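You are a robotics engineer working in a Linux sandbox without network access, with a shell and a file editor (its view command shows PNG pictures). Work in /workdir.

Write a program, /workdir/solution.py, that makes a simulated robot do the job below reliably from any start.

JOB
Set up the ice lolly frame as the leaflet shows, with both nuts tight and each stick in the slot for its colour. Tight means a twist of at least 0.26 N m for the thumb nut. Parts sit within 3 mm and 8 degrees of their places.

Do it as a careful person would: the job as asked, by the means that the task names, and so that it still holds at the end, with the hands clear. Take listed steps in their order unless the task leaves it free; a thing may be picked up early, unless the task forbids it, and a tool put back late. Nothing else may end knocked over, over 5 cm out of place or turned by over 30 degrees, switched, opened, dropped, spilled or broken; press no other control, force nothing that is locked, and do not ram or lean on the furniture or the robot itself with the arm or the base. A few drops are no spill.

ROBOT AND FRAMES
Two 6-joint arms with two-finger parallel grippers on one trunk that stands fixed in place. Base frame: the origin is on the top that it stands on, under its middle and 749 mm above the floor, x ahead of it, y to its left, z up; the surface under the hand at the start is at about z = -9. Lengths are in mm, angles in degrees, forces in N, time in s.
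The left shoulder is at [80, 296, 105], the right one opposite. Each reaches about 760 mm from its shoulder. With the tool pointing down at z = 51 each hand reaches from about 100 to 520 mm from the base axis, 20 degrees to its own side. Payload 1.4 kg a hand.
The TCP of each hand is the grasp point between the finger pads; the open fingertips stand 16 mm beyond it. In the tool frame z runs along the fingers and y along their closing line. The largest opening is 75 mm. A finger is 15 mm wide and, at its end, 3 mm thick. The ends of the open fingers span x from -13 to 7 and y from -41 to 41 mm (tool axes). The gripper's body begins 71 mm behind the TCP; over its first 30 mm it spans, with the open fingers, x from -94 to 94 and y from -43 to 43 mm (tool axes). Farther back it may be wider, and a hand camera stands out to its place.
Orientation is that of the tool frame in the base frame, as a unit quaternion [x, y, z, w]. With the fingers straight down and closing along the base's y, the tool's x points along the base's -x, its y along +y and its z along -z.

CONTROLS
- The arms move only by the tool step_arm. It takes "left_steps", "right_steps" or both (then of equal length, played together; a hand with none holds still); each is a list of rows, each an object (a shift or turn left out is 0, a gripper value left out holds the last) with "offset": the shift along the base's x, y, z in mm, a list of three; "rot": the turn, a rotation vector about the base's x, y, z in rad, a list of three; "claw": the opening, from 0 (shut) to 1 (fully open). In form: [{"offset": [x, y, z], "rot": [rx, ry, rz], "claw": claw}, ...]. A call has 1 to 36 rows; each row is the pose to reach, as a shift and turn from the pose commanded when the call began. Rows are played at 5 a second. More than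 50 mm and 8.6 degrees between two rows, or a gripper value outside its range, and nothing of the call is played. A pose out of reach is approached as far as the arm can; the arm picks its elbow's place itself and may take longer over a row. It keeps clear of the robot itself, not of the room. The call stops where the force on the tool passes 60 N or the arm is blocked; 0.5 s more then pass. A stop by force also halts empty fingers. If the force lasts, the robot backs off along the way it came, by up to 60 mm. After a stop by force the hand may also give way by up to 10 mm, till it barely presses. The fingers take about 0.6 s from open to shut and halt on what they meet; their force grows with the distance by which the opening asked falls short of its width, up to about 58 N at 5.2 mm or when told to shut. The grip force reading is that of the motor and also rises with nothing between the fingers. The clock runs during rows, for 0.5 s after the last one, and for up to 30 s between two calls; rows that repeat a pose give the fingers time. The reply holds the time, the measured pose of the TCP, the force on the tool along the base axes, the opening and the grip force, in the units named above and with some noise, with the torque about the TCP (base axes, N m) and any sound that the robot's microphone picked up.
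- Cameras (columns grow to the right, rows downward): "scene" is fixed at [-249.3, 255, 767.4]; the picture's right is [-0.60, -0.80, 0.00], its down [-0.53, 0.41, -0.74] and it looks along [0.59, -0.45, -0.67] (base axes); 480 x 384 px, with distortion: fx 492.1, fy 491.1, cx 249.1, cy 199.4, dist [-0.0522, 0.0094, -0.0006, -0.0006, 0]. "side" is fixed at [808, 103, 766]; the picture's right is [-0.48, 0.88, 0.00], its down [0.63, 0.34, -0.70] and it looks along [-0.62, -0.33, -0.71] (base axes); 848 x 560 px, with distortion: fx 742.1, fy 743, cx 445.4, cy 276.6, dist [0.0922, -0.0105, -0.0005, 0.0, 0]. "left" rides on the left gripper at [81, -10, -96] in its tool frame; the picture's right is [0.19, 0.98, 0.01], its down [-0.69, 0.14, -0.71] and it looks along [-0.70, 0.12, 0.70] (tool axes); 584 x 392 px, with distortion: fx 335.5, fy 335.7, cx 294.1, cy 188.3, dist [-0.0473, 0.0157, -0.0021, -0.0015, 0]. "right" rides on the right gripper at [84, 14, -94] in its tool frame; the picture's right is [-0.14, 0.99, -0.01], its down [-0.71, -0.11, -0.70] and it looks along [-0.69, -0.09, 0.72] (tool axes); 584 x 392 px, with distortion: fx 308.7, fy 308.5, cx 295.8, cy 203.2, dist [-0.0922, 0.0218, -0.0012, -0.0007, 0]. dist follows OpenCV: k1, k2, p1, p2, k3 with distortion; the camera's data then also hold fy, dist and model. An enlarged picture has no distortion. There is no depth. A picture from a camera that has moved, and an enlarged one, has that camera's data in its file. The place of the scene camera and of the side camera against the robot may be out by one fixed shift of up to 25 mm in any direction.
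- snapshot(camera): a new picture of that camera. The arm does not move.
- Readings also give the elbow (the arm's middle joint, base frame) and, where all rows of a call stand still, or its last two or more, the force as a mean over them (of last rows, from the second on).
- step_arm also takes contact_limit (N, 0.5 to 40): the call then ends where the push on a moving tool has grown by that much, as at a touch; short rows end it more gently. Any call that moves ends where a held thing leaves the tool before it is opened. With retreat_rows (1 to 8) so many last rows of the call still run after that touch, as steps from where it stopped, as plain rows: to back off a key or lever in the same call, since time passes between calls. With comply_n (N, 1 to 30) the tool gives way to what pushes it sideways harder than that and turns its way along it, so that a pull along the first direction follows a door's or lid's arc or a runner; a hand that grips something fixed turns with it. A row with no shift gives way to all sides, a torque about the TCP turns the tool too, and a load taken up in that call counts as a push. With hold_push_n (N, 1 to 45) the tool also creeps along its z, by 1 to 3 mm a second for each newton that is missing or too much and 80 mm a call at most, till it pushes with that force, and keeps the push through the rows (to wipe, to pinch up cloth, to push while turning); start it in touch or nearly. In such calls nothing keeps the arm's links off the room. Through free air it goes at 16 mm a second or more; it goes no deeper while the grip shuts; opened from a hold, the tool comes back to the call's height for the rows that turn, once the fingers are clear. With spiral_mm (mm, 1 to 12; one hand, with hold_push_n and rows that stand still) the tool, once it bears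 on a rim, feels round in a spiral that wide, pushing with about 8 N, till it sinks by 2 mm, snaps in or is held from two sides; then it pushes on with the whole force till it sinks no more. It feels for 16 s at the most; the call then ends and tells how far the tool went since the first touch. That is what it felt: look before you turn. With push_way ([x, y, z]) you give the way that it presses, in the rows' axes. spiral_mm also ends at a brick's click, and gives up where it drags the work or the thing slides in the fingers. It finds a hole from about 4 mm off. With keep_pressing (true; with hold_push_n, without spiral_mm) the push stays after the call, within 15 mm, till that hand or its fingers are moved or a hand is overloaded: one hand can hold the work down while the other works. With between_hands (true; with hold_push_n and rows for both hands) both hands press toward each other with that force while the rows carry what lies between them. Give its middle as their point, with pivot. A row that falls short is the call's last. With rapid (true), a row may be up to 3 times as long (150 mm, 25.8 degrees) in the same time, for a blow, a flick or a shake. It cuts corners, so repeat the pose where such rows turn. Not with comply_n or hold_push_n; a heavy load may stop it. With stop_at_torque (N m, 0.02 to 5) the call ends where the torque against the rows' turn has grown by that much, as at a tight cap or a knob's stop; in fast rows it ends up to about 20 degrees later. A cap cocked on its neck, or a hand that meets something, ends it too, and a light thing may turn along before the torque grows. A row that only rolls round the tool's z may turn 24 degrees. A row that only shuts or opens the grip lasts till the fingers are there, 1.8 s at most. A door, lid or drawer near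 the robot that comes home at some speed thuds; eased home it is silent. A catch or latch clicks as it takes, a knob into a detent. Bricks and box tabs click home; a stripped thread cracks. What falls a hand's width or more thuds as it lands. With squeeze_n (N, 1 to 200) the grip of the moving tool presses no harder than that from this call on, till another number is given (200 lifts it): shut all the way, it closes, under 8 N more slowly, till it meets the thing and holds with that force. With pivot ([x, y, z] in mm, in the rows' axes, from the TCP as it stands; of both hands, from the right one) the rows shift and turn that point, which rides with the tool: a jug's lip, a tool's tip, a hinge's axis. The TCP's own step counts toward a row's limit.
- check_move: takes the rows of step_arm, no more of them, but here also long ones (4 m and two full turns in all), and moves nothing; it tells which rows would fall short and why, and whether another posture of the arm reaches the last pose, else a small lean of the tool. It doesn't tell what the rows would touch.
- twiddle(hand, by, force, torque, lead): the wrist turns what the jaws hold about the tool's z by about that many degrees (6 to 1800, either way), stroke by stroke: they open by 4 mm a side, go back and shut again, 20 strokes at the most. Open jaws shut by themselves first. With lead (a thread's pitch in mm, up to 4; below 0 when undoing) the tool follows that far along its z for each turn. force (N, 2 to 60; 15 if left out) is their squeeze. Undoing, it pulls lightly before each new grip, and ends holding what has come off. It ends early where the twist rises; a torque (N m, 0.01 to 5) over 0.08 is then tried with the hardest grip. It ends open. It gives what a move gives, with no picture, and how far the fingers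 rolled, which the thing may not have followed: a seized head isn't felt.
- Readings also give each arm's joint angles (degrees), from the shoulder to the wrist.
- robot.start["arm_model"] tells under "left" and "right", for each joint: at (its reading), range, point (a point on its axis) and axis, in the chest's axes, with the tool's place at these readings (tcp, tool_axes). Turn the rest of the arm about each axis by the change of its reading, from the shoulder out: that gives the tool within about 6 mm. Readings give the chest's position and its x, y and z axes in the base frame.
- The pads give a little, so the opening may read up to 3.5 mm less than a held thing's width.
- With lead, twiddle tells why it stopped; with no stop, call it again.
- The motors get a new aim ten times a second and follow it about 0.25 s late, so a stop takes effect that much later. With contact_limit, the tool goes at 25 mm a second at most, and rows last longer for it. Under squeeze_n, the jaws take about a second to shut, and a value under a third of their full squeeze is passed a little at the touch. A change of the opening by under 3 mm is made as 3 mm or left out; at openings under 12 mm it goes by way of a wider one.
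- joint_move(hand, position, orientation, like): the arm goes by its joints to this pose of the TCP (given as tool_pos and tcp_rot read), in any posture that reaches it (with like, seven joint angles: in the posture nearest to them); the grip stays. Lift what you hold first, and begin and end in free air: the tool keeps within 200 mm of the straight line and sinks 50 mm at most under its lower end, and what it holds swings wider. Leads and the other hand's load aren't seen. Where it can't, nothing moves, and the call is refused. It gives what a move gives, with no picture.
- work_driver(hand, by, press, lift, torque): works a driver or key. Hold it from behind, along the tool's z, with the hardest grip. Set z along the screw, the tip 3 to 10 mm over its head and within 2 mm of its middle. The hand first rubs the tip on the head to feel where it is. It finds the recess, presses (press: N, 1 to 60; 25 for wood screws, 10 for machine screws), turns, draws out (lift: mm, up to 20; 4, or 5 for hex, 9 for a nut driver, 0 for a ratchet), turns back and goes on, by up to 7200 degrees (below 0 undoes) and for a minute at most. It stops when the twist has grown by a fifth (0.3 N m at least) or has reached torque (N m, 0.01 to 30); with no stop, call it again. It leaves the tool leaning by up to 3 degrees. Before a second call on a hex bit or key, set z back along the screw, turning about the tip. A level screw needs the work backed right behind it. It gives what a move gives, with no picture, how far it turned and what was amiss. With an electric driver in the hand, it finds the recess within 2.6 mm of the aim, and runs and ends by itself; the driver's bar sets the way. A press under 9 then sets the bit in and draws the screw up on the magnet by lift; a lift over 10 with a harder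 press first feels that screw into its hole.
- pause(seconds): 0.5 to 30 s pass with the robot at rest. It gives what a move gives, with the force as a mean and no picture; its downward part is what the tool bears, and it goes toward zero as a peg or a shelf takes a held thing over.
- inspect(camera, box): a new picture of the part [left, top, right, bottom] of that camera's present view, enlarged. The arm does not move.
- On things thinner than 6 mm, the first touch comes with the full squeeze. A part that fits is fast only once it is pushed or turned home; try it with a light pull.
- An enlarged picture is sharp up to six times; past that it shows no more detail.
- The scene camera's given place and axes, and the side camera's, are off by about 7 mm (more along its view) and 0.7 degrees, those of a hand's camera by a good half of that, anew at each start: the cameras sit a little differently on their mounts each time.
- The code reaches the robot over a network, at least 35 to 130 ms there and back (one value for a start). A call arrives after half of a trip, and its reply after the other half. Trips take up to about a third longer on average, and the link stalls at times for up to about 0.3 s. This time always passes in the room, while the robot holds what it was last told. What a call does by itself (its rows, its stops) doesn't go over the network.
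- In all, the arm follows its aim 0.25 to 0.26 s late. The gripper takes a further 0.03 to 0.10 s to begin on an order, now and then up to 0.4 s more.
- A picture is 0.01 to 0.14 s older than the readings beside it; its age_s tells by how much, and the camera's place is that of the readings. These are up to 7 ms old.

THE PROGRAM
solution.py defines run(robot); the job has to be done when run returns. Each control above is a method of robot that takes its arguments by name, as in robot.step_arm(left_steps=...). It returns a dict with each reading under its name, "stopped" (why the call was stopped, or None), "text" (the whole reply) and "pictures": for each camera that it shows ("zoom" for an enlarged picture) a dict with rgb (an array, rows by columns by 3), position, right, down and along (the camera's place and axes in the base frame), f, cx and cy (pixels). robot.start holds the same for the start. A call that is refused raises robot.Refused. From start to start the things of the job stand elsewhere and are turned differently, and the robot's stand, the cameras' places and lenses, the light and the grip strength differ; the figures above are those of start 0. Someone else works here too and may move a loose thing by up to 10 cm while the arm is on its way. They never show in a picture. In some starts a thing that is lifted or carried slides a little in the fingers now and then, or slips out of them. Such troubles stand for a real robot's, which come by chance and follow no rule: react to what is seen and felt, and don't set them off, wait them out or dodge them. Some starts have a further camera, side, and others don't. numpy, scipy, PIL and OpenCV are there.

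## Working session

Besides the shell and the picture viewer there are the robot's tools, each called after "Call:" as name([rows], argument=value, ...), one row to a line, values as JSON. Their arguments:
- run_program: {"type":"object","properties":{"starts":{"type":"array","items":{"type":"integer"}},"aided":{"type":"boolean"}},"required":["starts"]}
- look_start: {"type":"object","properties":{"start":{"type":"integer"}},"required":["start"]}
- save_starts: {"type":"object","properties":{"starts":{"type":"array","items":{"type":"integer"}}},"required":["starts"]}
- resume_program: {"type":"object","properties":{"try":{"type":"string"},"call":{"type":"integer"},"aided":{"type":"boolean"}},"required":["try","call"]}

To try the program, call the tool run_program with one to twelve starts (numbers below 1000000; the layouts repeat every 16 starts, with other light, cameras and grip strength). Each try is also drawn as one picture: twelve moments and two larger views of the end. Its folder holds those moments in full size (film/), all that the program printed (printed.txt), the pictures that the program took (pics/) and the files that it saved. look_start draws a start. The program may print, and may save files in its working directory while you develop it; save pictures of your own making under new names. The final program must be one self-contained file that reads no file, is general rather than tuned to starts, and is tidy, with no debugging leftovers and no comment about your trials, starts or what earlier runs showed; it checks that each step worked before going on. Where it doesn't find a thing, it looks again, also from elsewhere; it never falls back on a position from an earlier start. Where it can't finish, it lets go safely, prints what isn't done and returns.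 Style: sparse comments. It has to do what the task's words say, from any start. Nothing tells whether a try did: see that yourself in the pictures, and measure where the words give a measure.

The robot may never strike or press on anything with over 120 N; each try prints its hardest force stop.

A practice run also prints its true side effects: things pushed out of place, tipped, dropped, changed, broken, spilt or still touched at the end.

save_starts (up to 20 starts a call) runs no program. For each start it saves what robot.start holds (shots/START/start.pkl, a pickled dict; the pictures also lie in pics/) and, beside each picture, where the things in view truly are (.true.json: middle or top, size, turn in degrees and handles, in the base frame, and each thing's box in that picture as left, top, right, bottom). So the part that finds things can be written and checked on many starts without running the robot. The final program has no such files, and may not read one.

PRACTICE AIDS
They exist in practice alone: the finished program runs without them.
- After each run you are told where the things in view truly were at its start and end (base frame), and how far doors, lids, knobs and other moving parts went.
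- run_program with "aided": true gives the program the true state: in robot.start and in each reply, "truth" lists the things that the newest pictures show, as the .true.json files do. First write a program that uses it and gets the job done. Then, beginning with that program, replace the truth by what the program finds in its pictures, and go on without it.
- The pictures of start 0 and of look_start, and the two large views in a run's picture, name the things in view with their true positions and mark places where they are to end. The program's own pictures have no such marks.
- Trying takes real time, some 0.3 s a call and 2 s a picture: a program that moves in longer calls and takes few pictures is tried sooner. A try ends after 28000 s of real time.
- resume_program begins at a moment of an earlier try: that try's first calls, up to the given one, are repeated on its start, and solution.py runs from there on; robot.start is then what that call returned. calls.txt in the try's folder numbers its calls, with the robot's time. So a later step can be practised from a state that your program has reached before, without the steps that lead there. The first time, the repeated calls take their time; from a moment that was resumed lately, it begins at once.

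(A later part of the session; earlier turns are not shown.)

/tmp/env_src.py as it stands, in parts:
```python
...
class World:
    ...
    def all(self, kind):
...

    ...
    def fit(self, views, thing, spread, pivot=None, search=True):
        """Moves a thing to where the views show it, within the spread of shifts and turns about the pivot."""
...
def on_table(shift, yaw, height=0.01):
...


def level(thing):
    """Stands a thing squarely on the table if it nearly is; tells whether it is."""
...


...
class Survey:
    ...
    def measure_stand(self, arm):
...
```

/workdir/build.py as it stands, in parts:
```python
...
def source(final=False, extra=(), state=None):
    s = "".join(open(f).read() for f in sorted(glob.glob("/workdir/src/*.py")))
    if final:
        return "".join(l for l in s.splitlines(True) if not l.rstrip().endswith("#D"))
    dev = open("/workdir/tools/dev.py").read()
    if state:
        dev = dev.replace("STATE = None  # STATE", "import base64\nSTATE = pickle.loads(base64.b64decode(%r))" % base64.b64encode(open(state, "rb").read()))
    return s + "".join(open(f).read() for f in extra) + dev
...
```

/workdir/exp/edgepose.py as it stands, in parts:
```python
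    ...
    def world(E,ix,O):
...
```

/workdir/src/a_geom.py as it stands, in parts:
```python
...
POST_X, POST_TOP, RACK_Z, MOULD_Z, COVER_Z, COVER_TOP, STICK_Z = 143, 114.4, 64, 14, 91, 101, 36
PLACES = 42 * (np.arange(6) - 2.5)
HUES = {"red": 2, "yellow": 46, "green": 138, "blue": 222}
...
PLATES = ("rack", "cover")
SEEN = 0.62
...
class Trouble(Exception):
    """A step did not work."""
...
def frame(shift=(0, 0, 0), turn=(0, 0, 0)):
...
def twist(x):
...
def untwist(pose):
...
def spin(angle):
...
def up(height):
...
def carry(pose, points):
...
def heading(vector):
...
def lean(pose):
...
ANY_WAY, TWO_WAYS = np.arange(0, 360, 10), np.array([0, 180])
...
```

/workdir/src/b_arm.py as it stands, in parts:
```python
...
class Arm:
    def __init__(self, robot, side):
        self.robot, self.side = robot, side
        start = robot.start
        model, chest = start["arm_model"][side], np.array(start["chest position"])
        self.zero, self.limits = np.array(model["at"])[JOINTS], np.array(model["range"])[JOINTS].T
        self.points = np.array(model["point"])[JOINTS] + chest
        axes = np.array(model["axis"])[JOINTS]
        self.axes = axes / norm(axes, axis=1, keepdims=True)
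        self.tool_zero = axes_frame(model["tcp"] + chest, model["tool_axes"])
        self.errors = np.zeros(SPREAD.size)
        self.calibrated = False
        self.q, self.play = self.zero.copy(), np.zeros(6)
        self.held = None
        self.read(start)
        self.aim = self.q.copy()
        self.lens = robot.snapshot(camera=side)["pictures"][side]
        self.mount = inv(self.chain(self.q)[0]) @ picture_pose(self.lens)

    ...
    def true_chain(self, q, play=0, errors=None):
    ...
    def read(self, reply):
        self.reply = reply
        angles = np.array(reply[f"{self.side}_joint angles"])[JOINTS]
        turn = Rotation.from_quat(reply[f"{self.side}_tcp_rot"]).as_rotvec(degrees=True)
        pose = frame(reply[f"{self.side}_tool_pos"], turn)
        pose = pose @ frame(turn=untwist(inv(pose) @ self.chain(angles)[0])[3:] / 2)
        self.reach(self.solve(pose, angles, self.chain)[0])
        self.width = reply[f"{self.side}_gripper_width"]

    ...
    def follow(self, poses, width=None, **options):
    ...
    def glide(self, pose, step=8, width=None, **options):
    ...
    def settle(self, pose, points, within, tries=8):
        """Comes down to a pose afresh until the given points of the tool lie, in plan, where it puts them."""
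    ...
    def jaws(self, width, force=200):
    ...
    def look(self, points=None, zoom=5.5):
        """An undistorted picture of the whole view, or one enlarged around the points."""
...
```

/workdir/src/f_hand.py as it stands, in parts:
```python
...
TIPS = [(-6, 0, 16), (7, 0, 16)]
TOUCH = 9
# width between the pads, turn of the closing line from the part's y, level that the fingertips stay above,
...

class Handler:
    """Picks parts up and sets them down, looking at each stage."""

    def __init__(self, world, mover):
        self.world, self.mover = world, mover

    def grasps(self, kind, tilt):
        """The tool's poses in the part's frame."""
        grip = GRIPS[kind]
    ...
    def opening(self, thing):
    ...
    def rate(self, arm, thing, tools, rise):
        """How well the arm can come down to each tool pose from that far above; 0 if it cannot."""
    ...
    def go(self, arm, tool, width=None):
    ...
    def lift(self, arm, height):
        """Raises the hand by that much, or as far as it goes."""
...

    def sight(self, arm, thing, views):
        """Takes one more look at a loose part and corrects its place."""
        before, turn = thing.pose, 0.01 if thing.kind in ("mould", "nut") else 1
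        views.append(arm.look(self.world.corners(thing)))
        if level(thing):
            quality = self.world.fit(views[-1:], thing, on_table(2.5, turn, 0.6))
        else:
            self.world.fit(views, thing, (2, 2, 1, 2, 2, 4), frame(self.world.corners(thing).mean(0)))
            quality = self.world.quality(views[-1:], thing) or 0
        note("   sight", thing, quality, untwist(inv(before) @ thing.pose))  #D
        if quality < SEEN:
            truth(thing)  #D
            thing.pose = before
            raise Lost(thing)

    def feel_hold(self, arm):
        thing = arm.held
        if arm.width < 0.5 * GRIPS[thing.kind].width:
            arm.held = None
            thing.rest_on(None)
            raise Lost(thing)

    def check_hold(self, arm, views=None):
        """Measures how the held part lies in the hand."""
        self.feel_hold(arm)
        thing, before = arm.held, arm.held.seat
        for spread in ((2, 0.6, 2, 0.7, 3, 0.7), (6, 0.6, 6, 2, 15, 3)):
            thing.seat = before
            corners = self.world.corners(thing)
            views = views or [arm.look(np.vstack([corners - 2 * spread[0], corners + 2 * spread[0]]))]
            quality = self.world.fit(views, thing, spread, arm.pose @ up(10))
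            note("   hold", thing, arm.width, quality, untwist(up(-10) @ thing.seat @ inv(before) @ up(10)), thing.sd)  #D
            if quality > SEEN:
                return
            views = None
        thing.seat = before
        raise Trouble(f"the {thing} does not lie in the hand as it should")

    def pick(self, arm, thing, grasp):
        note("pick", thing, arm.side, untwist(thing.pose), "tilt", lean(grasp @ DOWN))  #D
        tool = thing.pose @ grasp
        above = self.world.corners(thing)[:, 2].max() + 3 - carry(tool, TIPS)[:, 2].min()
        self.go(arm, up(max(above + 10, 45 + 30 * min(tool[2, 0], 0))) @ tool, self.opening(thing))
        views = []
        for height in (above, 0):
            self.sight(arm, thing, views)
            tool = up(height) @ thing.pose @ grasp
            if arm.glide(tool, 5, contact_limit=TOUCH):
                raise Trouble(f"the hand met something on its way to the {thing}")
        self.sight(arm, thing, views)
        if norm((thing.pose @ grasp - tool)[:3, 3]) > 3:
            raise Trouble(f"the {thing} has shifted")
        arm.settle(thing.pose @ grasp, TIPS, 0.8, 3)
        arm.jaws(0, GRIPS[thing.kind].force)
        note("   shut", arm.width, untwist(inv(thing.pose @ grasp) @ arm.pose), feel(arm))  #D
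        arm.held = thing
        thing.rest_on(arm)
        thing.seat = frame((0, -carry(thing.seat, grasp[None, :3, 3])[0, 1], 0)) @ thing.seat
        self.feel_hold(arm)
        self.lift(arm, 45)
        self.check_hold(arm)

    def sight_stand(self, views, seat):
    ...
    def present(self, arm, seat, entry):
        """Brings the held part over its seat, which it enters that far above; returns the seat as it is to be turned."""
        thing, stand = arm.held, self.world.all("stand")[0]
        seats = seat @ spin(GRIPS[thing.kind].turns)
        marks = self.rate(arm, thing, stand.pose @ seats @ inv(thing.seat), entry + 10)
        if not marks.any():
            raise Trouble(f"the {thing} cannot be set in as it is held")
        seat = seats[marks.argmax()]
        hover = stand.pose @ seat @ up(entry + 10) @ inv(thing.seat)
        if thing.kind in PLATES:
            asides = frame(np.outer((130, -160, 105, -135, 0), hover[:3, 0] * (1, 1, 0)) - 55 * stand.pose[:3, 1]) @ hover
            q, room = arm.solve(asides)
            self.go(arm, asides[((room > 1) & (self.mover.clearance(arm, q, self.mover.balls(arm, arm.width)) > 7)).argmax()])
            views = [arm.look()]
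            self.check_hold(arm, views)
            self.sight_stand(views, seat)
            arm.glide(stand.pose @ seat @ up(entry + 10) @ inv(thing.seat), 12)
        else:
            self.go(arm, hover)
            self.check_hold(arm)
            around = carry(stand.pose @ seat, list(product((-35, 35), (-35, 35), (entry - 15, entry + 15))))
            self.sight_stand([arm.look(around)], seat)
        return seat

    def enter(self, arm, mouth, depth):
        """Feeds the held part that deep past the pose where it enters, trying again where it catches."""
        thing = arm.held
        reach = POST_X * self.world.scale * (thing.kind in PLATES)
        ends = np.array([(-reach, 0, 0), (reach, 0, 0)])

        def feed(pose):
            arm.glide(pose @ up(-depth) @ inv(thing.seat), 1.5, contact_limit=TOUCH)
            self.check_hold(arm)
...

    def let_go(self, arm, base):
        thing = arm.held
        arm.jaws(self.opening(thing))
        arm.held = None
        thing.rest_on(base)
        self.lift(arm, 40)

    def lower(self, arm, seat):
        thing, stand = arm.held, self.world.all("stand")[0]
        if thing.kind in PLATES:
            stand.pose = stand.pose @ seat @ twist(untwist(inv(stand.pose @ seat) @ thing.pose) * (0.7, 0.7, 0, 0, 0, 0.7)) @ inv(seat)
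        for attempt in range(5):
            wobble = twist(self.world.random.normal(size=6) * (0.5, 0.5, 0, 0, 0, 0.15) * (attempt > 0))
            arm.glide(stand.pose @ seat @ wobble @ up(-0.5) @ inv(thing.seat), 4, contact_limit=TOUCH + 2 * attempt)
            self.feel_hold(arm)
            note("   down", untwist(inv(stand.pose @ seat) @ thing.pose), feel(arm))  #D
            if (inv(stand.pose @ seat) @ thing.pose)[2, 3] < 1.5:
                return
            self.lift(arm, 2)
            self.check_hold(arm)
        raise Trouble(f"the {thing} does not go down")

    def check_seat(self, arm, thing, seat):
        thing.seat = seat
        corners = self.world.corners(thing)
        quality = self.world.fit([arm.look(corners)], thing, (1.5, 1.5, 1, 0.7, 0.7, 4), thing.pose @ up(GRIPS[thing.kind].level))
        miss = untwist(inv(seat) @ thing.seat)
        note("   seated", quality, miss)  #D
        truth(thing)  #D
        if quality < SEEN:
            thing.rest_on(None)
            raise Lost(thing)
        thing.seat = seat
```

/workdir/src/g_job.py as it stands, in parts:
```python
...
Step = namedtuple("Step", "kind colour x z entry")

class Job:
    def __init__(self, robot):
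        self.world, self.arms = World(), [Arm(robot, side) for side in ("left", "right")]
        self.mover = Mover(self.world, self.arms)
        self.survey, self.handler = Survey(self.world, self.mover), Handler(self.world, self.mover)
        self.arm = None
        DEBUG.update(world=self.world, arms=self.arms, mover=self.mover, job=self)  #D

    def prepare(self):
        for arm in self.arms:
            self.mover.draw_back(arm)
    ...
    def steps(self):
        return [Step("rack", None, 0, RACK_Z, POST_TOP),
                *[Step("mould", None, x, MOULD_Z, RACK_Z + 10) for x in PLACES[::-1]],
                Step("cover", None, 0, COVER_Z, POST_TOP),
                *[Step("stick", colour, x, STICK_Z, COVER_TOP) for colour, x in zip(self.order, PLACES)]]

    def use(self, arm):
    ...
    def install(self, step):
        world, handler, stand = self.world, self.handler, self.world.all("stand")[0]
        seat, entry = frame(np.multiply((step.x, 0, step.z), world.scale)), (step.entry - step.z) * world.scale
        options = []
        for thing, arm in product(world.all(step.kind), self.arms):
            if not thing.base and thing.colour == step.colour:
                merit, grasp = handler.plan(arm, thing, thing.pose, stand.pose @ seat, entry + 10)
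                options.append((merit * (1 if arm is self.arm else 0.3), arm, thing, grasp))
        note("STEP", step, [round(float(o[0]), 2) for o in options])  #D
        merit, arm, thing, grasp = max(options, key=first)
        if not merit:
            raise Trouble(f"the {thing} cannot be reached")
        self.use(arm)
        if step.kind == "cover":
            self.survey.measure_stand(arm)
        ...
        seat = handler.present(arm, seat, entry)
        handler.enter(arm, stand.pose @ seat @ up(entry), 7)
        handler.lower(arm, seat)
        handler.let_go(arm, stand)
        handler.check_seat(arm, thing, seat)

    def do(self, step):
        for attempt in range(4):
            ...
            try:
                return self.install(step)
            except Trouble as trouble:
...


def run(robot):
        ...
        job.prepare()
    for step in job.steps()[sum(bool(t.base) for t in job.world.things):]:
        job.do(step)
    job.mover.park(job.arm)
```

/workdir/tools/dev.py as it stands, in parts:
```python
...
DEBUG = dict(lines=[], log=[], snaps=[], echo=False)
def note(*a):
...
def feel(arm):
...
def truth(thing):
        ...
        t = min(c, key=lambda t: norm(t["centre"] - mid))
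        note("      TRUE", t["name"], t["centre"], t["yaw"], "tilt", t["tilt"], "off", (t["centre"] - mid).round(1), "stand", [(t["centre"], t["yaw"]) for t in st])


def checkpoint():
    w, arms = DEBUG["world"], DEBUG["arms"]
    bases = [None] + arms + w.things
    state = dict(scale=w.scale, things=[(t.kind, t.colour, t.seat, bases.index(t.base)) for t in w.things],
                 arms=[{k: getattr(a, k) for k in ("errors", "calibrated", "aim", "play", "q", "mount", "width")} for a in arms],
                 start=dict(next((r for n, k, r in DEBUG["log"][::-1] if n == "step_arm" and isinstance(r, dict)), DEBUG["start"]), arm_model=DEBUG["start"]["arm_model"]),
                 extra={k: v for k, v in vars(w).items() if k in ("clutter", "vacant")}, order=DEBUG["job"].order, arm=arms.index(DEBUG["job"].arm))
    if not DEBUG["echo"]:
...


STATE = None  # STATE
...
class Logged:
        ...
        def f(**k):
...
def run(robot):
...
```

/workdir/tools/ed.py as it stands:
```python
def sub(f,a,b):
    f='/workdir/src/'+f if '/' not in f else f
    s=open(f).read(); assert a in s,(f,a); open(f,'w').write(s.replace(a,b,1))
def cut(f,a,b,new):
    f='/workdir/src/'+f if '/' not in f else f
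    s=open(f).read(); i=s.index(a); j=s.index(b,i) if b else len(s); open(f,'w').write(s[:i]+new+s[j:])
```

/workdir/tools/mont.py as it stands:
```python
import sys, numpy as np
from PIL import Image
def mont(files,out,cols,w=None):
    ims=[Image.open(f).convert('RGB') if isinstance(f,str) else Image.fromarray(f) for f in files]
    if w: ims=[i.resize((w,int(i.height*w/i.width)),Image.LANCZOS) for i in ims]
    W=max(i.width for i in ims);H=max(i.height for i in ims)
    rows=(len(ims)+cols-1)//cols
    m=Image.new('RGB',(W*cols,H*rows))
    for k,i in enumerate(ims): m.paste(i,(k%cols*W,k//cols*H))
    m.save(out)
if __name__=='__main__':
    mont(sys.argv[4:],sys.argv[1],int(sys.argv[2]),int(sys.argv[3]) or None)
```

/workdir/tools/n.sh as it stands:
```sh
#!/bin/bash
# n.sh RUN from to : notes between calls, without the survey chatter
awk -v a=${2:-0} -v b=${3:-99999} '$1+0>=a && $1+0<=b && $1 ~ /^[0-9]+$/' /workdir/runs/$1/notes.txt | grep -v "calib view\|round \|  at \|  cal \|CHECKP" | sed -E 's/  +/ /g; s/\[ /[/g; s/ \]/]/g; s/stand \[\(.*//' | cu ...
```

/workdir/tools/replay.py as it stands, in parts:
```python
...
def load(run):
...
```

```bash
cd /workdir && export OMP_NUM_THREADS=1 && python3 - <<'E'
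import sys; sys.path.append('tools')
from ed import *
sub('a_geom.py','PLACES = 42','NUT_Z, PITCH = 107.6, 1.25\nPLACES = 42')
cut('f_hand.py','TOUCH = 9','class Handler','''TOUCH = 11
# The torque reading that ends the tightening, in N m; it includes the wrist's own friction.
TIGHT = 0.52
# Width between the pads, turn of the closing line from the part's y, level that the fingertips stay above, squeeze,
# turns that leave the part the same, tilts of the hand about the closing line, play at the mouth of its seat.
Grip = namedtuple("Grip", "width turn level force turns tilts play")
LEANS = (0, 10, 20, 30, 40, 52, -10, -20, -30, -40)
GRIPS = {
    "rack": Grip(48, 0, 0, 200, TWO_WAYS, (0,), (0.7, 0.7)),
    "cover": Grip(48, 0, 0, 200, TWO_WAYS, (0,), (0.7, 0.7)),
    "mould": Grip(33, 0, 63, 30, ANY_WAY, LEANS, (2, 2)),
    "nut": Grip(27, 0, 1.5, 30, ANY_WAY, (0, 10, 20, 30, -10, -20), (0.7, 0.7)),
    "stick": Grip(14, 90, 71, 25, TWO_WAYS, LEANS, (1.2, 2.8)),
}


class Lost(Trouble):
    """A part is not where it was last seen."""


def spans(marks):
    """For each of the turns all round, how far the hand can go on clockwise."""
    return 10 * np.cumprod([np.roll(marks > 0, k) for k in range(23)], 0)[1:].sum(0)


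''')
cut('f_hand.py','    def sight(self','    def feel_hold','''    def sight(self, arm, thing):
        """Takes one more look at a loose part and corrects its place."""
        before, views = thing.pose, [arm.look(self.world.corners(thing))]
        if level(thing):
            quality = self.world.fit(views, thing, on_table(2.5, 1 if thing.kind in PLATES else 0.01, 0.6))
        elif thing.kind == "stick" and lean(thing.pose) < 10:
            thing.pose = frame(before[:3, 3], (0, 0, heading(before[:3, 0])))
            quality = self.world.fit(views, thing, (2, 2, 0.1, 0.5, 1, 3), thing.pose @ up(60))
        else:
            quality = self.world.fit(views, thing, (2, 2, 0.5, 1, 1, 3), frame(self.world.corners(thing).mean(0)))
        note("   sight", thing, quality, untwist(inv(before) @ thing.pose))  #D
        if quality < SEEN:
            truth(thing)  #D
            thing.pose = before
            raise Lost(thing)

''')
cut('f_hand.py','    def check_hold','    def pick','''    def check_hold(self, arm, view=None):
        """Measures how the held part lies in the hand: about as it was gripped, or else as it has slid."""
        self.feel_hold(arm)
        thing, before, fits = arm.held, arm.held.seat, []
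        pivot = frame((arm.pose @ up(10))[:3, 3], (0, 0, heading(arm.pose[:3, 1]) - 90))
        corners = self.world.corners(thing)
        view = view or arm.look(np.vstack([corners - 5, corners + 5]))
        for handicap, spread in ((0, (1.2, 0.6, 0.4, 0.7, 3, 0.7)), (0.05, (3, 0.6, 6, 1.5, 12, 2))):
            thing.seat = arm.gripped
            fits.append((self.world.fit([view], thing, spread, pivot) - handicap, thing.seat, handicap))
        quality, thing.seat, slid = max(fits, key=first)
        note("   hold", thing, arm.width, np.array([f[0] for f in fits]), untwist(inv(pivot) @ thing.pose @ inv(arm.pose @ arm.gripped) @ pivot), "SLID" * bool(slid))  #D
        if quality < SEEN - 0.05:
            thing.seat = before
            raise Trouble(f"the {thing} does not lie in the hand as it should")
        if slid:
            arm.gripped = thing.seat

''')
sub('f_hand.py','        views = []\n        for height in (above, 0):\n            self.sight(arm, thing, views)','        for height in (above, 0):\n            self.sight(arm, thing)')
sub('f_hand.py','        self.sight(arm, thing, views)\n','        self.sight(arm, thing)\n')
sub('f_hand.py','        thing.seat = frame((0, -carry','        arm.gripped = thing.seat = frame((0, -carry')
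sub('b_arm.py','        self.held = None\n','        self.held = self.gripped = None\n')
sub('b_arm.py','        self.reply = reply\n','        self.reply = reply  #D\n')
sub('b_arm.py','''        self.width = reply[f"{self.side}_gripper_width"]''','''        self.width, self.torque = reply[f"{self.side}_gripper_width"], reply[f"{self.side}_ft_torque"][2]''')
sub('f_hand.py','''        if not marks.any():
            raise Trouble(f"the {thing} cannot be set''','''        if thing.kind == "nut":
            marks *= np.minimum(spans(marks) + 10, 150) ** 2
        if not marks.any():
            raise Trouble(f"the {thing} cannot be set''')
sub('f_hand.py','''            views = [arm.look()]
            self.check_hold(arm, views)
            self.sight_stand(views, seat)''','''            view = arm.look()
            self.check_hold(arm, view)
            self.sight_stand([view], seat)''')
cut('f_hand.py','    def enter','    def let_go','''    def enter(self, arm, mouth):
        """Feeds the held part a little way past the pose where it enters; tells whether it went."""
        thing = arm.held
        depth, reach = 12 if thing.kind in ("mould", "stick") else 6.5, POST_X * self.world.scale * (thing.kind in PLATES)
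        ends = np.array([(-reach, 0, 0), (reach, 0, 0)])

        def feed(pose):
            arm.glide(pose @ up(-depth) @ inv(thing.seat), 1.5, contact_limit=TOUCH)
            self.check_hold(arm)
            note("   entered", carry(inv(mouth) @ thing.pose, ends).ravel(), feel(arm))  #D
            return carry(inv(mouth) @ thing.pose, ends)[:, 2] < -0.55 * depth

        arm.glide(mouth @ up(5) @ inv(thing.seat), 4)
        self.check_hold(arm)
        arm.glide(mouth @ up(2) @ inv(thing.seat), 2)
        arm.settle(mouth @ up(2) @ inv(thing.seat), carry(thing.seat, ends), 0.8 * min(GRIPS[thing.kind].play), 5)
        inside = feed(mouth)
        if inside.sum() == 1:
            # One post is in: swing the plate about it until the other hole drops over its post.
            end = ends[inside][0]
            hinge = mouth @ frame(carry(inv(mouth) @ thing.pose, [end])[0] * (1, 1, 0))
            for angle in (0, 0.25, -0.25, 0.5, -0.5, 0.75, -0.75, 1, -1):
                swung = hinge @ spin(angle) @ frame(-end)
                arm.glide(swung @ up(-4) @ inv(thing.seat), 0.7)
                note("   swing", angle, carry(inv(mouth) @ thing.pose, ends).ravel(), feel(arm))  #D
                if carry(inv(mouth) @ thing.pose, [-end])[0, 2] < -2.5 and feed(swung).all():
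                    return True
        return inside.all()

    def lower(self, arm, seat):
        """Lets the entered part down to its seat; tells whether it got there."""
        thing, stand = arm.held, self.world.all("stand")[0]
        if thing.kind in PLATES:
            stand.pose = stand.pose @ seat @ twist(untwist(inv(stand.pose @ seat) @ thing.pose) * (0.7, 0.7, 0, 0, 0, 0.7)) @ inv(seat)
        for attempt in range(4):
            wobble = twist(self.world.random.normal(size=6) * (0.5, 0.5, 0, 0, 0, 0.15) * (attempt > 0))
            arm.glide(stand.pose @ seat @ wobble @ up(-0.5) @ inv(thing.seat), 4, contact_limit=TOUCH + attempt)
            self.feel_hold(arm)
            note("   down", untwist(inv(stand.pose @ seat) @ thing.pose), feel(arm))  #D
            if (inv(stand.pose @ seat) @ thing.pose)[2, 3] < 1.5 + attempt / 2:
                return True
            self.lift(arm, 2)
            self.check_hold(arm)
        return False

    def insert(self, arm, seat, entry):
        """Tries the seat where it was seen, then in a spiral around that."""
        thing, stand = arm.held, self.world.all("stand")[0]
        for attempt in range(6):
            shift = spin(137 * attempt - 47)[:2, 0] * GRIPS[thing.kind].play * attempt ** 0.5
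            guess = seat @ frame((*shift, 0))
            note("  attempt", attempt)  #D
            if self.enter(arm, stand.pose @ guess @ up(entry)) and self.lower(arm, guess):
                return
        raise Trouble(f"the {thing} does not go in")

''')
cut('f_hand.py','    def lower(self, arm, seat):\n        thing','    def check_seat','')
s=open('src/f_hand.py').read()
s+='''
    def wind(self, arm, centre, angle, **options):
        """Turns the hand clockwise about a post, following its thread; tells whether the torque stopped it."""
        angles = np.linspace(0, angle, int(abs(angle) / 8) + 2)[1:]
        helix = frame(centre) @ up(-angles / 360 * PITCH * self.world.scale) @ spin(-angles) @ frame(-centre)
        return arm.follow(helix @ arm.true_chain(arm.aim)[0], **options)

    def start_thread(self, arm):
        nut = arm.held
        centre = nut.pose[:3, 3]
        marks = self.rate(arm, nut, frame(centre) @ spin(ANY_WAY) @ frame(-centre) @ arm.pose, 5)
        self.wind(arm, centre, min(spans(marks)[0], 130), stop_at_torque=0.3)

    def stroke(self, arm, nut):
        """The longest clockwise stroke on a nut: its merit, angle and first grasp."""
        options = []
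        for tilt in GRIPS["nut"].tilts:
            grasps = up(2) @ self.grasps("nut", tilt)
            angles = spans(self.rate(arm, nut, nut.pose @ grasps, 4))
            options.append((angles.max() * (1 - abs(tilt) / 130), angles.max(), grasps[angles.argmax()]))
        return max(options, key=first)

    def tighten(self, arm, centre):
        """Turns on in small steps, bearing down so that the stand stays; tells whether the nut got tight."""
        arm.jaws(0)
        start, loaded = arm.true_chain(arm.aim)[0], []
        for angle in np.arange(1.5, 24, 1.5):
            pose = frame(centre) @ up(-1.5 - 0.4 * len(loaded)) @ spin(-angle) @ frame(-centre) @ start
            arm.follow(np.array([pose, pose]))
            note("   tighten", angle, untwist(inv(pose) @ arm.pose), feel(arm))  #D
            if arm.torque > 0.25:
                loaded.append(arm.torque)
            if arm.torque > TIGHT or len(loaded) > 6 or (angle > 10 and arm.torque < 0.16):
                break
        arm.run(arm.q)
        return max(loaded, default=0) > 0.8 * TIGHT

    def screw(self, arm, nut):
        """Runs a nut down its post with a light grip, stroke by stroke, and tightens it."""
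        stand, (_, span, grasp) = nut.base, self.stroke(arm, nut)
        tools = nut.pose @ spin(-np.arange(0, span, 10)) @ grasp
        turned = 10 * self.rate(arm, nut, tools, 25).argmax()
        self.go(arm, up(25) @ tools[turned // 10], self.opening(nut))
        for _ in range(int(3200 / (span - 25))):
            self.sight_nut(arm, nut)
            gap = nut.seat[2, 3] - COVER_TOP * self.world.scale
            if arm.glide(nut.pose @ spin(-turned) @ grasp, 5, contact_limit=TOUCH):
                raise Trouble("the hand met something on its way to the nut")
            if turned:
                self.wind(arm, nut.pose[:3, 3], -turned)
                turned = 0
                continue
            centre = nut.pose[:3, 3]
            arm.jaws(0, 18)
            if arm.width < 0.8 * GRIPS["nut"].width:
                raise Lost(stand)
            stiff = self.wind(arm, centre, span - 25, stop_at_torque=0.18) or arm.torque > 0.16
            note("   stroke", span, gap, stiff, arm.width, feel(arm))  #D
            tight = (stiff or gap < 0.5) and self.tighten(arm, centre)
            turned = (20 - heading((inv(nut.pose) @ arm.pose @ inv(grasp))[:3, 0])) % 360 - 20
            if tight and gap > 3.5:
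                # It has jammed above the cover: back it off and start the thread afresh.
                self.wind(arm, centre, -turned)
                tight, turned = False, 0
            arm.jaws(self.opening(nut))
            nut.pose = nut.pose @ up(-turned / 360 * PITCH)
            if tight:
                return self.lift(arm, 30)
            self.wind(arm, centre, -turned)
            turned = 0
        raise Trouble("the nut does not get tight")

    def sight_nut(self, arm, nut):
        """Corrects a nut's height on its post, and the stand's place by it."""
        stand, before = nut.base, nut.pose
        quality = self.world.fit([arm.look(self.world.corners(nut))], nut, on_table(1.5, 0.01, 0.7))
        shift = frame((nut.pose - before)[:3, 3] * (1, 1, 0))
        note("   nut", quality, (nut.pose - before)[:3, 3])  #D
        truth(nut)  #D
        if quality < SEEN:
            nut.pose = before
            raise Lost(stand)
        nut.pose = inv(shift) @ nut.pose
        stand.pose = shift @ stand.pose
'''
open('src/f_hand.py','w').write(s)
sub('g_job.py','''                *[Step("stick"''','''                *[step for x in (-POST_X, POST_X) for step in (Step("nut", None, x, NUT_Z, POST_TOP), Step("screw", None, x, 0, 0))],
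                *[Step("stick"''')
sub('g_job.py','''        handler.enter(arm, stand.pose @ seat @ up(entry), 7)
        handler.lower(arm, seat)
''','''        handler.insert(arm, seat, entry)
        if step.kind == "nut":
            handler.start_thread(arm)
''')
sub('g_job.py','''    def do(self, step):''','''    def screw(self, step):
        nut = next(t for t in self.world.all("nut") if t.base and t.seat[0, 3] * step.x > 0)
        self.use(max(self.arms, key=lambda arm: self.handler.stroke(arm, nut)[0] * (1 if arm is self.arm else 0.3)))
        self.handler.screw(self.arm, nut)
        self.survey.measure_stand(self.arm)

    def do(self, step):''')
sub('g_job.py','return self.install(step)','return self.screw(step) if step.kind == "screw" else self.install(step)')
sub('g_job.py','''    for step in job.steps()[sum(bool(t.base) for t in job.world.things):]:
        job.do(step)''','''    for step in job.steps()[job.done:]:
        job.do(step)
        job.done += 1''')
sub('g_job.py','        self.arm = None\n','        self.arm, self.done = None, 0\n')
sub('tools/dev.py','order=DEBUG["job"].order,','order=DEBUG["job"].order, done=DEBUG["job"].done,')
sub('tools/dev.py','    bases = [None] + arms + w.things\n    for t, (*_, b)','    DEBUG["job"].done = STATE.get("done", sum(t[3] > 0 for t in STATE["things"]))\n    bases = [None] + arms + w.things\n    for t, (*_, b)')
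sub('tools/dev.py','"mount", "width")','"mount", "width", "gripped")')
E
python3 build.py runs/011_start2/state_267.pkl
```

```text
(no output)
```

Call:
resume_program(try="011_start2", call=267, aided=true)

```text
start 2: the program ran to its end; ended at 747 s after 153 calls; force stops 0; side effects: lolly nut1 is still touched; picture: runs/015_start2/film.png
truly, at the start (base frame, mm): mould stand middle [353.0, -184.0, 59.0], turned -85.0 degrees; mould rack middle [215.0, -189.0, 5.0], turned -75.0 degrees; slotted cover middle [442.0, -134.0, 5.0], turned -82.0 degrees; lolly mould middle [194.0, 17.0, 40.0], turned -78.0 degrees; green stick middle [322.0, -409.0, 58.0], turned -84.0 degrees; lolly mould middle [151.0, 81.0, 40.0], turned -85.0 degrees; yellow stick middle [390.0, -402.0, 58.0], turned -84.0 degrees; lolly mould middle [282.0, 22.0, 40.0], turned -96.0 degrees; red stick middle [252.0, -416.0, 58.0], turned -84.0 degrees; lolly mould middle [210.0, 114.0, 40.0], turned -73.0 degrees; red stick middle [285.0, -412.0, 58.0], turned -84.0 degrees; lolly mould middle [350.0, 44.0, 40.0], turned -88.0 degrees; yellow stick middle [428.0, -399.0, 58.0], turned -84.0 degrees; lolly mould middle [318.0, 113.0, 40.0], turned -81.0 degrees; green stick middle [355.0, -406.0, 58.0], turned -84.0 degrees; thumb nut middle [219.0, -489.0, 8.0], turned -82.0 degrees
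truly, at the end (base frame, mm): mould stand middle [352.0, -184.0, 59.0], turned -85.0 degrees; mould rack middle [352.0, -184.0, 71.0], turned 95.0 degrees; slotted cover middle [351.0, -184.0, 110.0], turned -85.0 degrees; lolly mould middle [362.0, -294.0, 54.0], turned -126.0 degrees; green stick middle [322.0, -409.0, 58.0], turned -84.0 degrees; lolly mould middle [358.0, -250.0, 54.0], turned -93.0 degrees; yellow stick middle [390.0, -402.0, 58.0], turned -84.0 degrees; lolly mould middle [353.0, -207.0, 54.0], turned -114.0 degrees; red stick middle [252.0, -416.0, 58.0], turned -84.0 degrees; lolly mould middle [346.0, -120.0, 54.0], turned 20.0 degrees; red stick middle [285.0, -412.0, 58.0], turned -84.0 degrees; lolly mould middle [350.0, -163.0, 54.0], turned -68.0 degrees; yellow stick middle [428.0, -399.0, 58.0], turned -84.0 degrees; lolly mould middle [342.0, -76.0, 54.0], turned -92.0 degrees; green stick middle [355.0, -406.0, 58.0], turned -84.0 degrees; thumb nut middle [339.0, -36.0, 112.0], turned 13.0 degrees
EXC <run_path>.Lost: stand
```

```bash
cd /workdir && tools/n.sh 015_start2 0 999 130 | grep -v "TRUE\| nut 0\.\|sight" 
```

```text
4 STEP Step(kind='nut', colour=None, x=-143, z=107.6, entry=114.4) [0.0, 0.67, 0.0, 0.68]
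4 pick nut right [214.25 -487.1 0. 0. -0. 0.06] tilt 10.00
11 settle 1 [0.39 0.01 0.07 0.46 0.04 0.08]
12 shut 26.70 [0.18 -0.39 0. 0.4 -0.1 -0.04] [0.08 0.02 0.24 0.02 0.01 -0.02]
14 hold nut 26.70 [0.77 0.72] [0.33 0.39 0.07 -0.07 -0.12 0.] 
17 hold nut 26.70 [0.99 0.94] [0.41 0.54 0.07 -0.13 -0.23 0.] 
18 stand 0.79 [1.55 0.36 -0.16 0. 0. 0.] [0.05 0.16 0.16 0.02 0.02 0.02]
18 attempt 0
20 hold nut 26.70 [0.98 0.93] [0.67 0.24 0.23 -0.13 -0.46 0.] 
22 settle 1 [0.06 -0.1 0.81 0.06 -0.1 0.81]
24 hold nut 26.70 [0.99 0.94] [0.78 0.24 0.21 0.12 0.11 0.] 
24 entered [0.36 -1.47 -7.13 0.36 -1.47 -7.13] [5.1 2. 0.7 -0.02 0.4 0.03]
25 down [0.22 -1.52 -0.11 -0.51 0.64 0.26] [6.5 4.8 5.2 -0.15 0.48 -0.02]
29 seated 0.94 [-0.99 -1.34 -0.38 0.06 -0.13 0.01]
37 stroke 210 6.37 False 26.70 [2.8 2. 0.5 -0.05 0.05 0.03]
43 stroke 210 5.36 False 26.70 [-0.9 -2.3 0.1 0.17 -0.16 0.09]
49 stroke 210 4.39 False 26.90 [5.3 6.1 3.8 -0.06 0.13 0.11]
55 stroke 210 4.07 False 27.10 [-1.7 -1.4 0.2 0.19 -0.17 0.09]
61 stroke 210 3.10 False 27.10 [2. 1.4 1.2 0.1 -0.08 0.12]
67 stroke 210 2.70 False 27.10 [2.2 0.6 0.9 -0.09 0.08 0.06]
73 stroke 210 1.91 False 26.90 [3. 2.2 2.4 -0.04 0.03 0.06]
79 stroke 210 1.32 False 26.70 [5.9 4.5 2.8 -0.25 0.13 0.08]
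85 stroke 210 0.62 False 26.70 [0.3 -0.9 -0.6 -0.14 0.08 0.03]
91 stroke 210 -0.18 False 26.70 [-3.3 -4.7 -0.1 0.24 -0.17 0.07]
93 tighten 1.50 [-0.25 0.51 -1.11 0.49 -0.9 -0.71] [0.5 -1.3 2.5 0.29 -0.22 0.05]
94 tighten 3.00 [0.01 0.46 -1.06 0.18 -0.92 -0.68] [3. 2.2 4.3 0. 0.12 0.08]
95 tighten 4.50 [-0.36 0.36 -0.89 0.28 -0.74 -0.81] [-2.1 -2.3 2.5 -0.02 -0.04 0.05]
96 tighten 6.00 [-0.14 0.32 -1.14 0.15 -0.87 -0.39] [3.3 2.7 3.4 -0.24 0.34 0.06]
97 tighten 7.50 [0.1 0.37 -0.98 0.2 -0.86 -0.4] [-1.3 -2.3 2.3 -0.04 0.11 0.07]
98 tighten 9.00 [0.11 0.57 -1.46 0.56 -0.81 -0.36] [-4.5 -4.6 -0.4 0.54 -0.43 0.06]
99 tighten 10.50 [-0.13 0.42 -1.3 0.4 -0.82 -0.95] [1.3 0.7 2.9 0.34 -0.21 0.04]
106 stroke 210 -0.68 False 27.40 [-1.5 -2.4 0. 0.17 -0.11 0.14]
108 tighten 1.50 [1.09 0.37 -1.25 0.43 -0.52 -0.65] [-2.3 -3.5 1.4 0.31 -0.23 0.04]
109 tighten 3.00 [0.97 0.32 -1.35 0.18 -0.52 -0.71] [3.3 3.1 4.8 -0.11 0.15 0.07]
110 tighten 4.50 [0.85 0.54 -1.35 0.3 -0.51 -0.83] [-4.1 -4.9 1.3 0.5 -0.44 0.07]
111 tighten 6.00 [0.72 0.55 -1.57 0.39 -0.45 -0.8] [-3.7 -3.1 -0.9 0.52 -0.43 0.1]
112 tighten 7.50 [0.83 0.22 -1.24 0.1 -0.42 -0.89] [0.8 1.2 4.2 0.04 -0.1 0.08]
113 tighten 9.00 [0.78 0.63 -1.59 0.3 -0.35 -0.97] [-3.1 -2.6 -0.1 0.39 -0.42 0.05]
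114 tighten 10.50 [0.69 0.66 -1.38 0.53 -0.45 -0.51] [-4.4 -4.1 1.3 0.49 -0.44 0.03]
121 stopped right stopped in row 9 (right hand): the torque grew by the amount asked; the commanded pose is now the measured one
121 stroke 210 -1.47 True 26.90 [-1. -0.9 0. -0.04 0.05 0.]
123 tighten 1.50 [-0.28 0.23 -1.07 0. -0.08 -0.76] [3.2 5.2 7.3 -0.16 0.08 0.19]
124 tighten 3.00 [-0.33 0.24 -1.19 -0.22 -0.08 -2.13] [3.9 2.5 6.5 -0.1 0.24 0.42]
125 tighten 4.50 [-0.17 0.09 -1.4 -0.34 -0.19 -3.5] [3.6 2.4 5.5 -0.18 0.21 0.53]
140 measured 0.61 [-1.73 0.63 0. -0. 0. 0.52] [0.03 0.03 0.01 0.01 0.01 0.01]
140 STEP Step(kind='nut', colour=None, x=143, z=107.6, entry=114.4) [0.0, 0.7]
140 pick nut right [300.53 -479.9 0. 0. 0. 0.29] tilt 10.00
146 settle 0 [-0.05 -0.23 -1.42 -0.06 -0.21 -1.41]
147 shut 26.90 [0.05 0.18 -1.02 -0.13 -0.05 0.] [0.41 -0.4 2.41 -0.03 0.04 0.02]
149 hold nut 26.90 [0.98 0.92] [0.17 0.53 0.06 -0.03 0.02 -0.] 
152 hold nut 26.90 [0.8 0.75] [-0.07 0.88 0.01 -0.11 -0.04 -0.] 
153 stand 0.54 [0.73 -0.84 0.15 -0. 0. 0.] [0.15 0.1 0.34 0.02 0.02 0.02]
153 TROUBLE Lost stand
153 Traceback (most recent call last):
153 real 535.18 cpu 9.96
```

```bash
cd /workdir && export OMP_NUM_THREADS=1 && python3 tools/show.py 015_start2:131,134,137,140,153,153r && python3 - <<'E'
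import pickle
D=pickle.load(open('/workdir/runs/015_start2/log.pkl','rb'))
last=None
for i,(n,k,r) in enumerate(D['log']):
    t=[(t['name'][-5:],t['centre'],t['yaw'],t['foot_top_z'],t['size']) for t in r.get('truth',[]) if t['name'][-5:] in('cover',)]
    if t and t!=last: print(i+1,t); last=t
E
```

```text
1 [('cover', [352.0, -184.0, 99.0], -85.0, [94.0, 105.0], [324.0, 50.0, 10.0])]
23 [('cover', [352.0, -184.0, 100.0], -85.0, [94.0, 105.0], [324.0, 50.0, 10.0])]
26 [('cover', [352.0, -184.0, 99.0], -85.0, [94.0, 105.0], [324.0, 50.0, 10.0])]
91 [('cover', [352.0, -184.0, 103.0], -85.0, [93.0, 113.0], [324.0, 50.0, 10.0])]
97 [('cover', [351.0, -184.0, 103.0], -85.0, [93.0, 113.0], [324.0, 50.0, 10.0])]
98 [('cover', [352.0, -184.0, 103.0], -85.0, [93.0, 113.0], [324.0, 50.0, 10.0])]
99 [('cover', [351.0, -184.0, 103.0], -85.0, [93.0, 113.0], [324.0, 50.0, 10.0])]
100 [('cover', [352.0, -184.0, 103.0], -85.0, [93.0, 113.0], [324.0, 50.0, 10.0])]
106 [('cover', [351.0, -184.0, 109.0], -85.0, [91.0, 127.0], [324.0, 50.0, 10.0])]
110 [('cover', [352.0, -184.0, 109.0], -85.0, [91.0, 127.0], [324.0, 50.0, 10.0])]
112 [('cover', [351.0, -184.0, 109.0], -85.0, [91.0, 127.0], [324.0, 50.0, 10.0])]
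113 [('cover', [352.0, -184.0, 109.0], -85.0, [91.0, 127.0], [324.0, 50.0, 10.0])]
114 [('cover', [352.0, -184.0, 109.0], -85.0, [91.0, 128.0], [324.0, 50.0, 10.0])]
116 [('cover', [352.0, -184.0, 109.0], -85.0, [91.0, 127.0], [324.0, 50.0, 10.0])]
120 [('cover', [352.0, -184.0, 109.0], -85.0, [91.0, 128.0], [324.0, 50.0, 10.0])]
121 [('cover', [351.0, -184.0, 112.0], -85.0, [90.0, 133.0], [324.0, 50.0, 10.0])]
122 [('cover', [351.0, -184.0, 112.0], -85.0, [91.0, 132.0], [324.0, 50.0, 10.0])]
123 [('cover', [351.0, -184.0, 112.0], -85.0, [90.0, 133.0], [324.0, 50.0, 10.0])]
126 [('cover', [351.0, -184.0, 111.0], -85.0, [90.0, 133.0], [324.0, 50.0, 10.0])]
127 [('cover', [351.0, -184.0, 111.0], -85.0, [90.0, 132.0], [324.0, 50.0, 10.0])]
151 [('cover', [351.0, -184.0, 111.0], -85.0, [91.0, 131.0], [324.0, 50.0, 10.0])]
153 [('cover', [351.0, -184.0, 110.0], -85.0, [91.0, 130.0], [324.0, 50.0, 10.0])]
```

View /tmp/a.png

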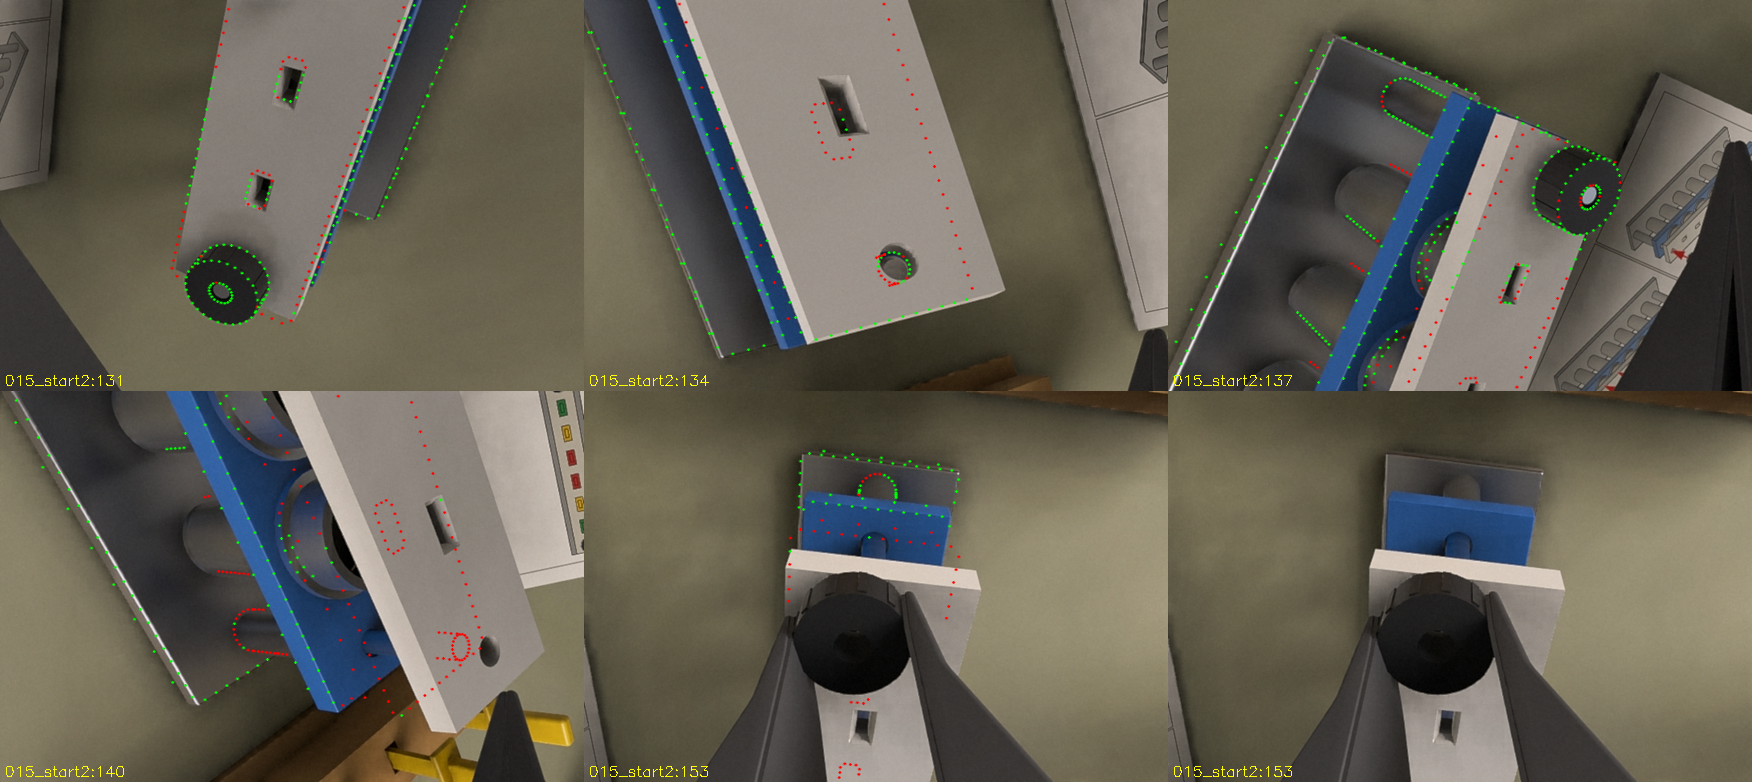

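```bash
cd /workdir && export OMP_NUM_THREADS=1
python3 - <<'E'
import sys; sys.path.append('tools')
from ed import *
cut('f_hand.py','    def tighten','    def sight_nut','''    def tighten(self, arm, centre, torque):
        """Turns on in small steps, bearing down so that the stand stays; tells whether the nut took the torque."""
        arm.jaws(0)
        start, loaded = arm.true_chain(arm.aim)[0], []
        for angle in np.arange(1.5, 24, 1.5):
            pose = frame(centre) @ up(-1.5 - 0.4 * len(loaded)) @ spin(-angle) @ frame(-centre) @ start
            arm.follow(np.array([pose, pose]))
            note("   tighten", angle, untwist(inv(pose) @ arm.pose), feel(arm))  #D
            if arm.torque > 0.6 * torque:
                loaded.append(arm.torque)
            if arm.torque > torque or len(loaded) > 6 or (angle > 10 and arm.torque < 0.16):
                break
        arm.run(arm.q)
        return max(loaded, default=0) > 0.85 * torque

    def back_off(self, arm, nut, angle, turned, span):
        """Undoes the gripped nut by an angle, from where the hand stands in its stroke."""
        centre = nut.pose[:3, 3]
        while angle > 0:
            part = min(angle, span)
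            if part > turned:
                arm.jaws(self.opening(nut))
                self.wind(arm, centre, part - turned)
                arm.jaws(0)
            self.wind(arm, centre, -part)
            angle, turned = angle - part, 0

    def screw(self, arm, nut, torque, ease):
        """Runs a nut down with a light grip, stroke by stroke, till it takes the torque; then eases it by an angle."""
        _, span, grasp = self.stroke(arm, nut)
        if span < 50:
            raise Trouble("the nut cannot be turned where it stands")

        def turned():
            return (20 - heading((inv(nut.pose) @ arm.pose @ inv(grasp))[:3, 0])) % 360 - 20

        grasps = spin(-np.arange(0, span, 10)) @ grasp
        approach = grasps[self.rate(arm, nut, nut.pose @ grasps, 25).argmax()]
        self.go(arm, up(25) @ nut.pose @ approach, self.opening(nut))
        self.sight_nut(arm, nut, 3)
        if arm.glide(nut.pose @ approach, 5, contact_limit=TOUCH):
            raise Trouble("the hand met something on its way to the nut")
        for _ in range(3200 // (span - 25)):
            self.wind(arm, nut.pose[:3, 3], -turned())
            self.sight_nut(arm, nut, 1.5)
            centre, gap = nut.pose[:3, 3], nut.seat[2, 3] - COVER_TOP * self.world.scale
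            arm.glide(nut.pose @ grasp)
            arm.jaws(0, 20)
            if arm.width < 0.8 * GRIPS["nut"].width:
                raise Lost(nut.base)
            stiff = self.wind(arm, centre, span - 25, stop_at_torque=0.18) or arm.torque > 0.17
            note("   stroke", turned(), gap, stiff, arm.width, feel(arm))  #D
            tight = stiff and self.tighten(arm, centre, torque)
            jammed = tight and gap > 3.5
            nut.pose = nut.pose @ up(-turned() / 360 * PITCH)
            if tight:
                self.back_off(arm, nut, 200 if jammed else ease, turned(), span)
            arm.jaws(self.opening(nut))
            if tight and not jammed:
                self.wind(arm, centre, (20 - heading((approach @ inv(grasp))[:3, 0])) % 360 - 20 - turned())
                return self.lift(arm, 30)
        raise Trouble("the nut does not get tight")

''')
sub('f_hand.py','def sight_nut(self, arm, nut):','def sight_nut(self, arm, nut, spread):')
sub('f_hand.py','on_table(1.5, 0.01, 0.7))','on_table(spread, 0.01, 0.7))')
sub('f_hand.py','        truth(nut)  #D\n','        truth(self.world.all("cover")[0])  #D\n')
sub('f_hand.py','''# The torque reading that ends the tightening, in N m; it includes the wrist's own friction.
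TIGHT = 0.52
''','')
sub('g_job.py','''                *[step for x in (-POST_X, POST_X) for step in (Step("nut", None, x, NUT_Z, POST_TOP), Step("screw", None, x, 0, 0))],
''','''                *[Step("nut", None, x, NUT_Z, POST_TOP) for x in (-POST_X, POST_X)],
                *TURNS,
''')
sub('g_job.py','''

class Job:''','''Turn = namedtuple("Turn", "side torque ease")
# Torques in N m as read, with the wrist's own friction. A nut that gets down first tips the cover over the outer
# mould, so it is eased again and the two are tightened by turns.
TURNS = [Turn(1, 0.3, 130), Turn(-1, 0.5, 0), Turn(1, 0.55, 0), Turn(-1, 0.55, 0)]


class Job:''')
sub('g_job.py','t.seat[0, 3] * step.x > 0','t.seat[0, 3] * step.side > 0')
sub('g_job.py','''        self.handler.screw(self.arm, nut)
        self.survey.measure_stand(self.arm)''','''        self.handler.screw(self.arm, nut, step.torque, step.ease)
        if step is TURNS[-1]:
            self.survey.measure_stand(self.arm)''')
sub('g_job.py','if step.kind == "screw"','if step in TURNS')
sub('tools/dev.py','"tilt", t["tilt"], "off"','"tilt", t["tilt"], t["foot_top_z"], "off"')
E
python3 build.py runs/011_start2/state_267.pkl
```

```text
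(no output)
```

Call:
resume_program(try="011_start2", call=267, aided=true)

```text
start 2: the program ran to its end; ended at 1275 s after 489 calls; force stops 0; side effects: none; picture: runs/016_start2/film.png
truly, at the start (base frame, mm): mould stand middle [353.0, -184.0, 59.0], turned -85.0 degrees; mould rack middle [215.0, -189.0, 5.0], turned -75.0 degrees; slotted cover middle [442.0, -134.0, 5.0], turned -82.0 degrees; lolly mould middle [194.0, 17.0, 40.0], turned -78.0 degrees; green stick middle [322.0, -409.0, 58.0], turned -84.0 degrees; lolly mould middle [151.0, 81.0, 40.0], turned -85.0 degrees; yellow stick middle [390.0, -402.0, 58.0], turned -84.0 degrees; lolly mould middle [282.0, 22.0, 40.0], turned -96.0 degrees; red stick middle [252.0, -416.0, 58.0], turned -84.0 degrees; lolly mould middle [210.0, 114.0, 40.0], turned -73.0 degrees; red stick middle [285.0, -412.0, 58.0], turned -84.0 degrees; lolly mould middle [350.0, 44.0, 40.0], turned -88.0 degrees; yellow stick middle [428.0, -399.0, 58.0], turned -84.0 degrees; lolly mould middle [318.0, 113.0, 40.0], turned -81.0 degrees; green stick middle [355.0, -406.0, 58.0], turned -84.0 degrees; thumb nut middle [219.0, -489.0, 8.0], turned -82.0 degrees
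truly, at the end (base frame, mm): mould stand middle [351.0, -184.0, 59.0], turned -86.0 degrees; mould rack middle [350.0, -185.0, 71.0], turned 95.0 degrees; slotted cover middle [351.0, -185.0, 99.0], turned -86.0 degrees; lolly mould middle [359.0, -294.0, 54.0], turned -127.0 degrees; green stick middle [343.0, -76.0, 92.0], turned -85.0 degrees; lolly mould middle [355.0, -250.0, 54.0], turned -94.0 degrees; yellow stick middle [356.0, -250.0, 92.0], turned -85.0 degrees; lolly mould middle [351.0, -207.0, 54.0], turned -115.0 degrees; red stick middle [353.0, -206.0, 92.0], turned -87.0 degrees; lolly mould middle [345.0, -120.0, 54.0], turned 19.0 degrees; red stick middle [350.0, -163.0, 92.0], turned -86.0 degrees; lolly mould middle [348.0, -163.0, 54.0], turned -69.0 degrees; yellow stick middle [347.0, -120.0, 92.0], turned -86.0 degrees; lolly mould middle [342.0, -76.0, 54.0], turned -93.0 degrees; green stick middle [359.0, -294.0, 92.0], turned -85.0 degrees; thumb nut middle [339.0, -36.0, 113.0], turned -5.0 degrees
```

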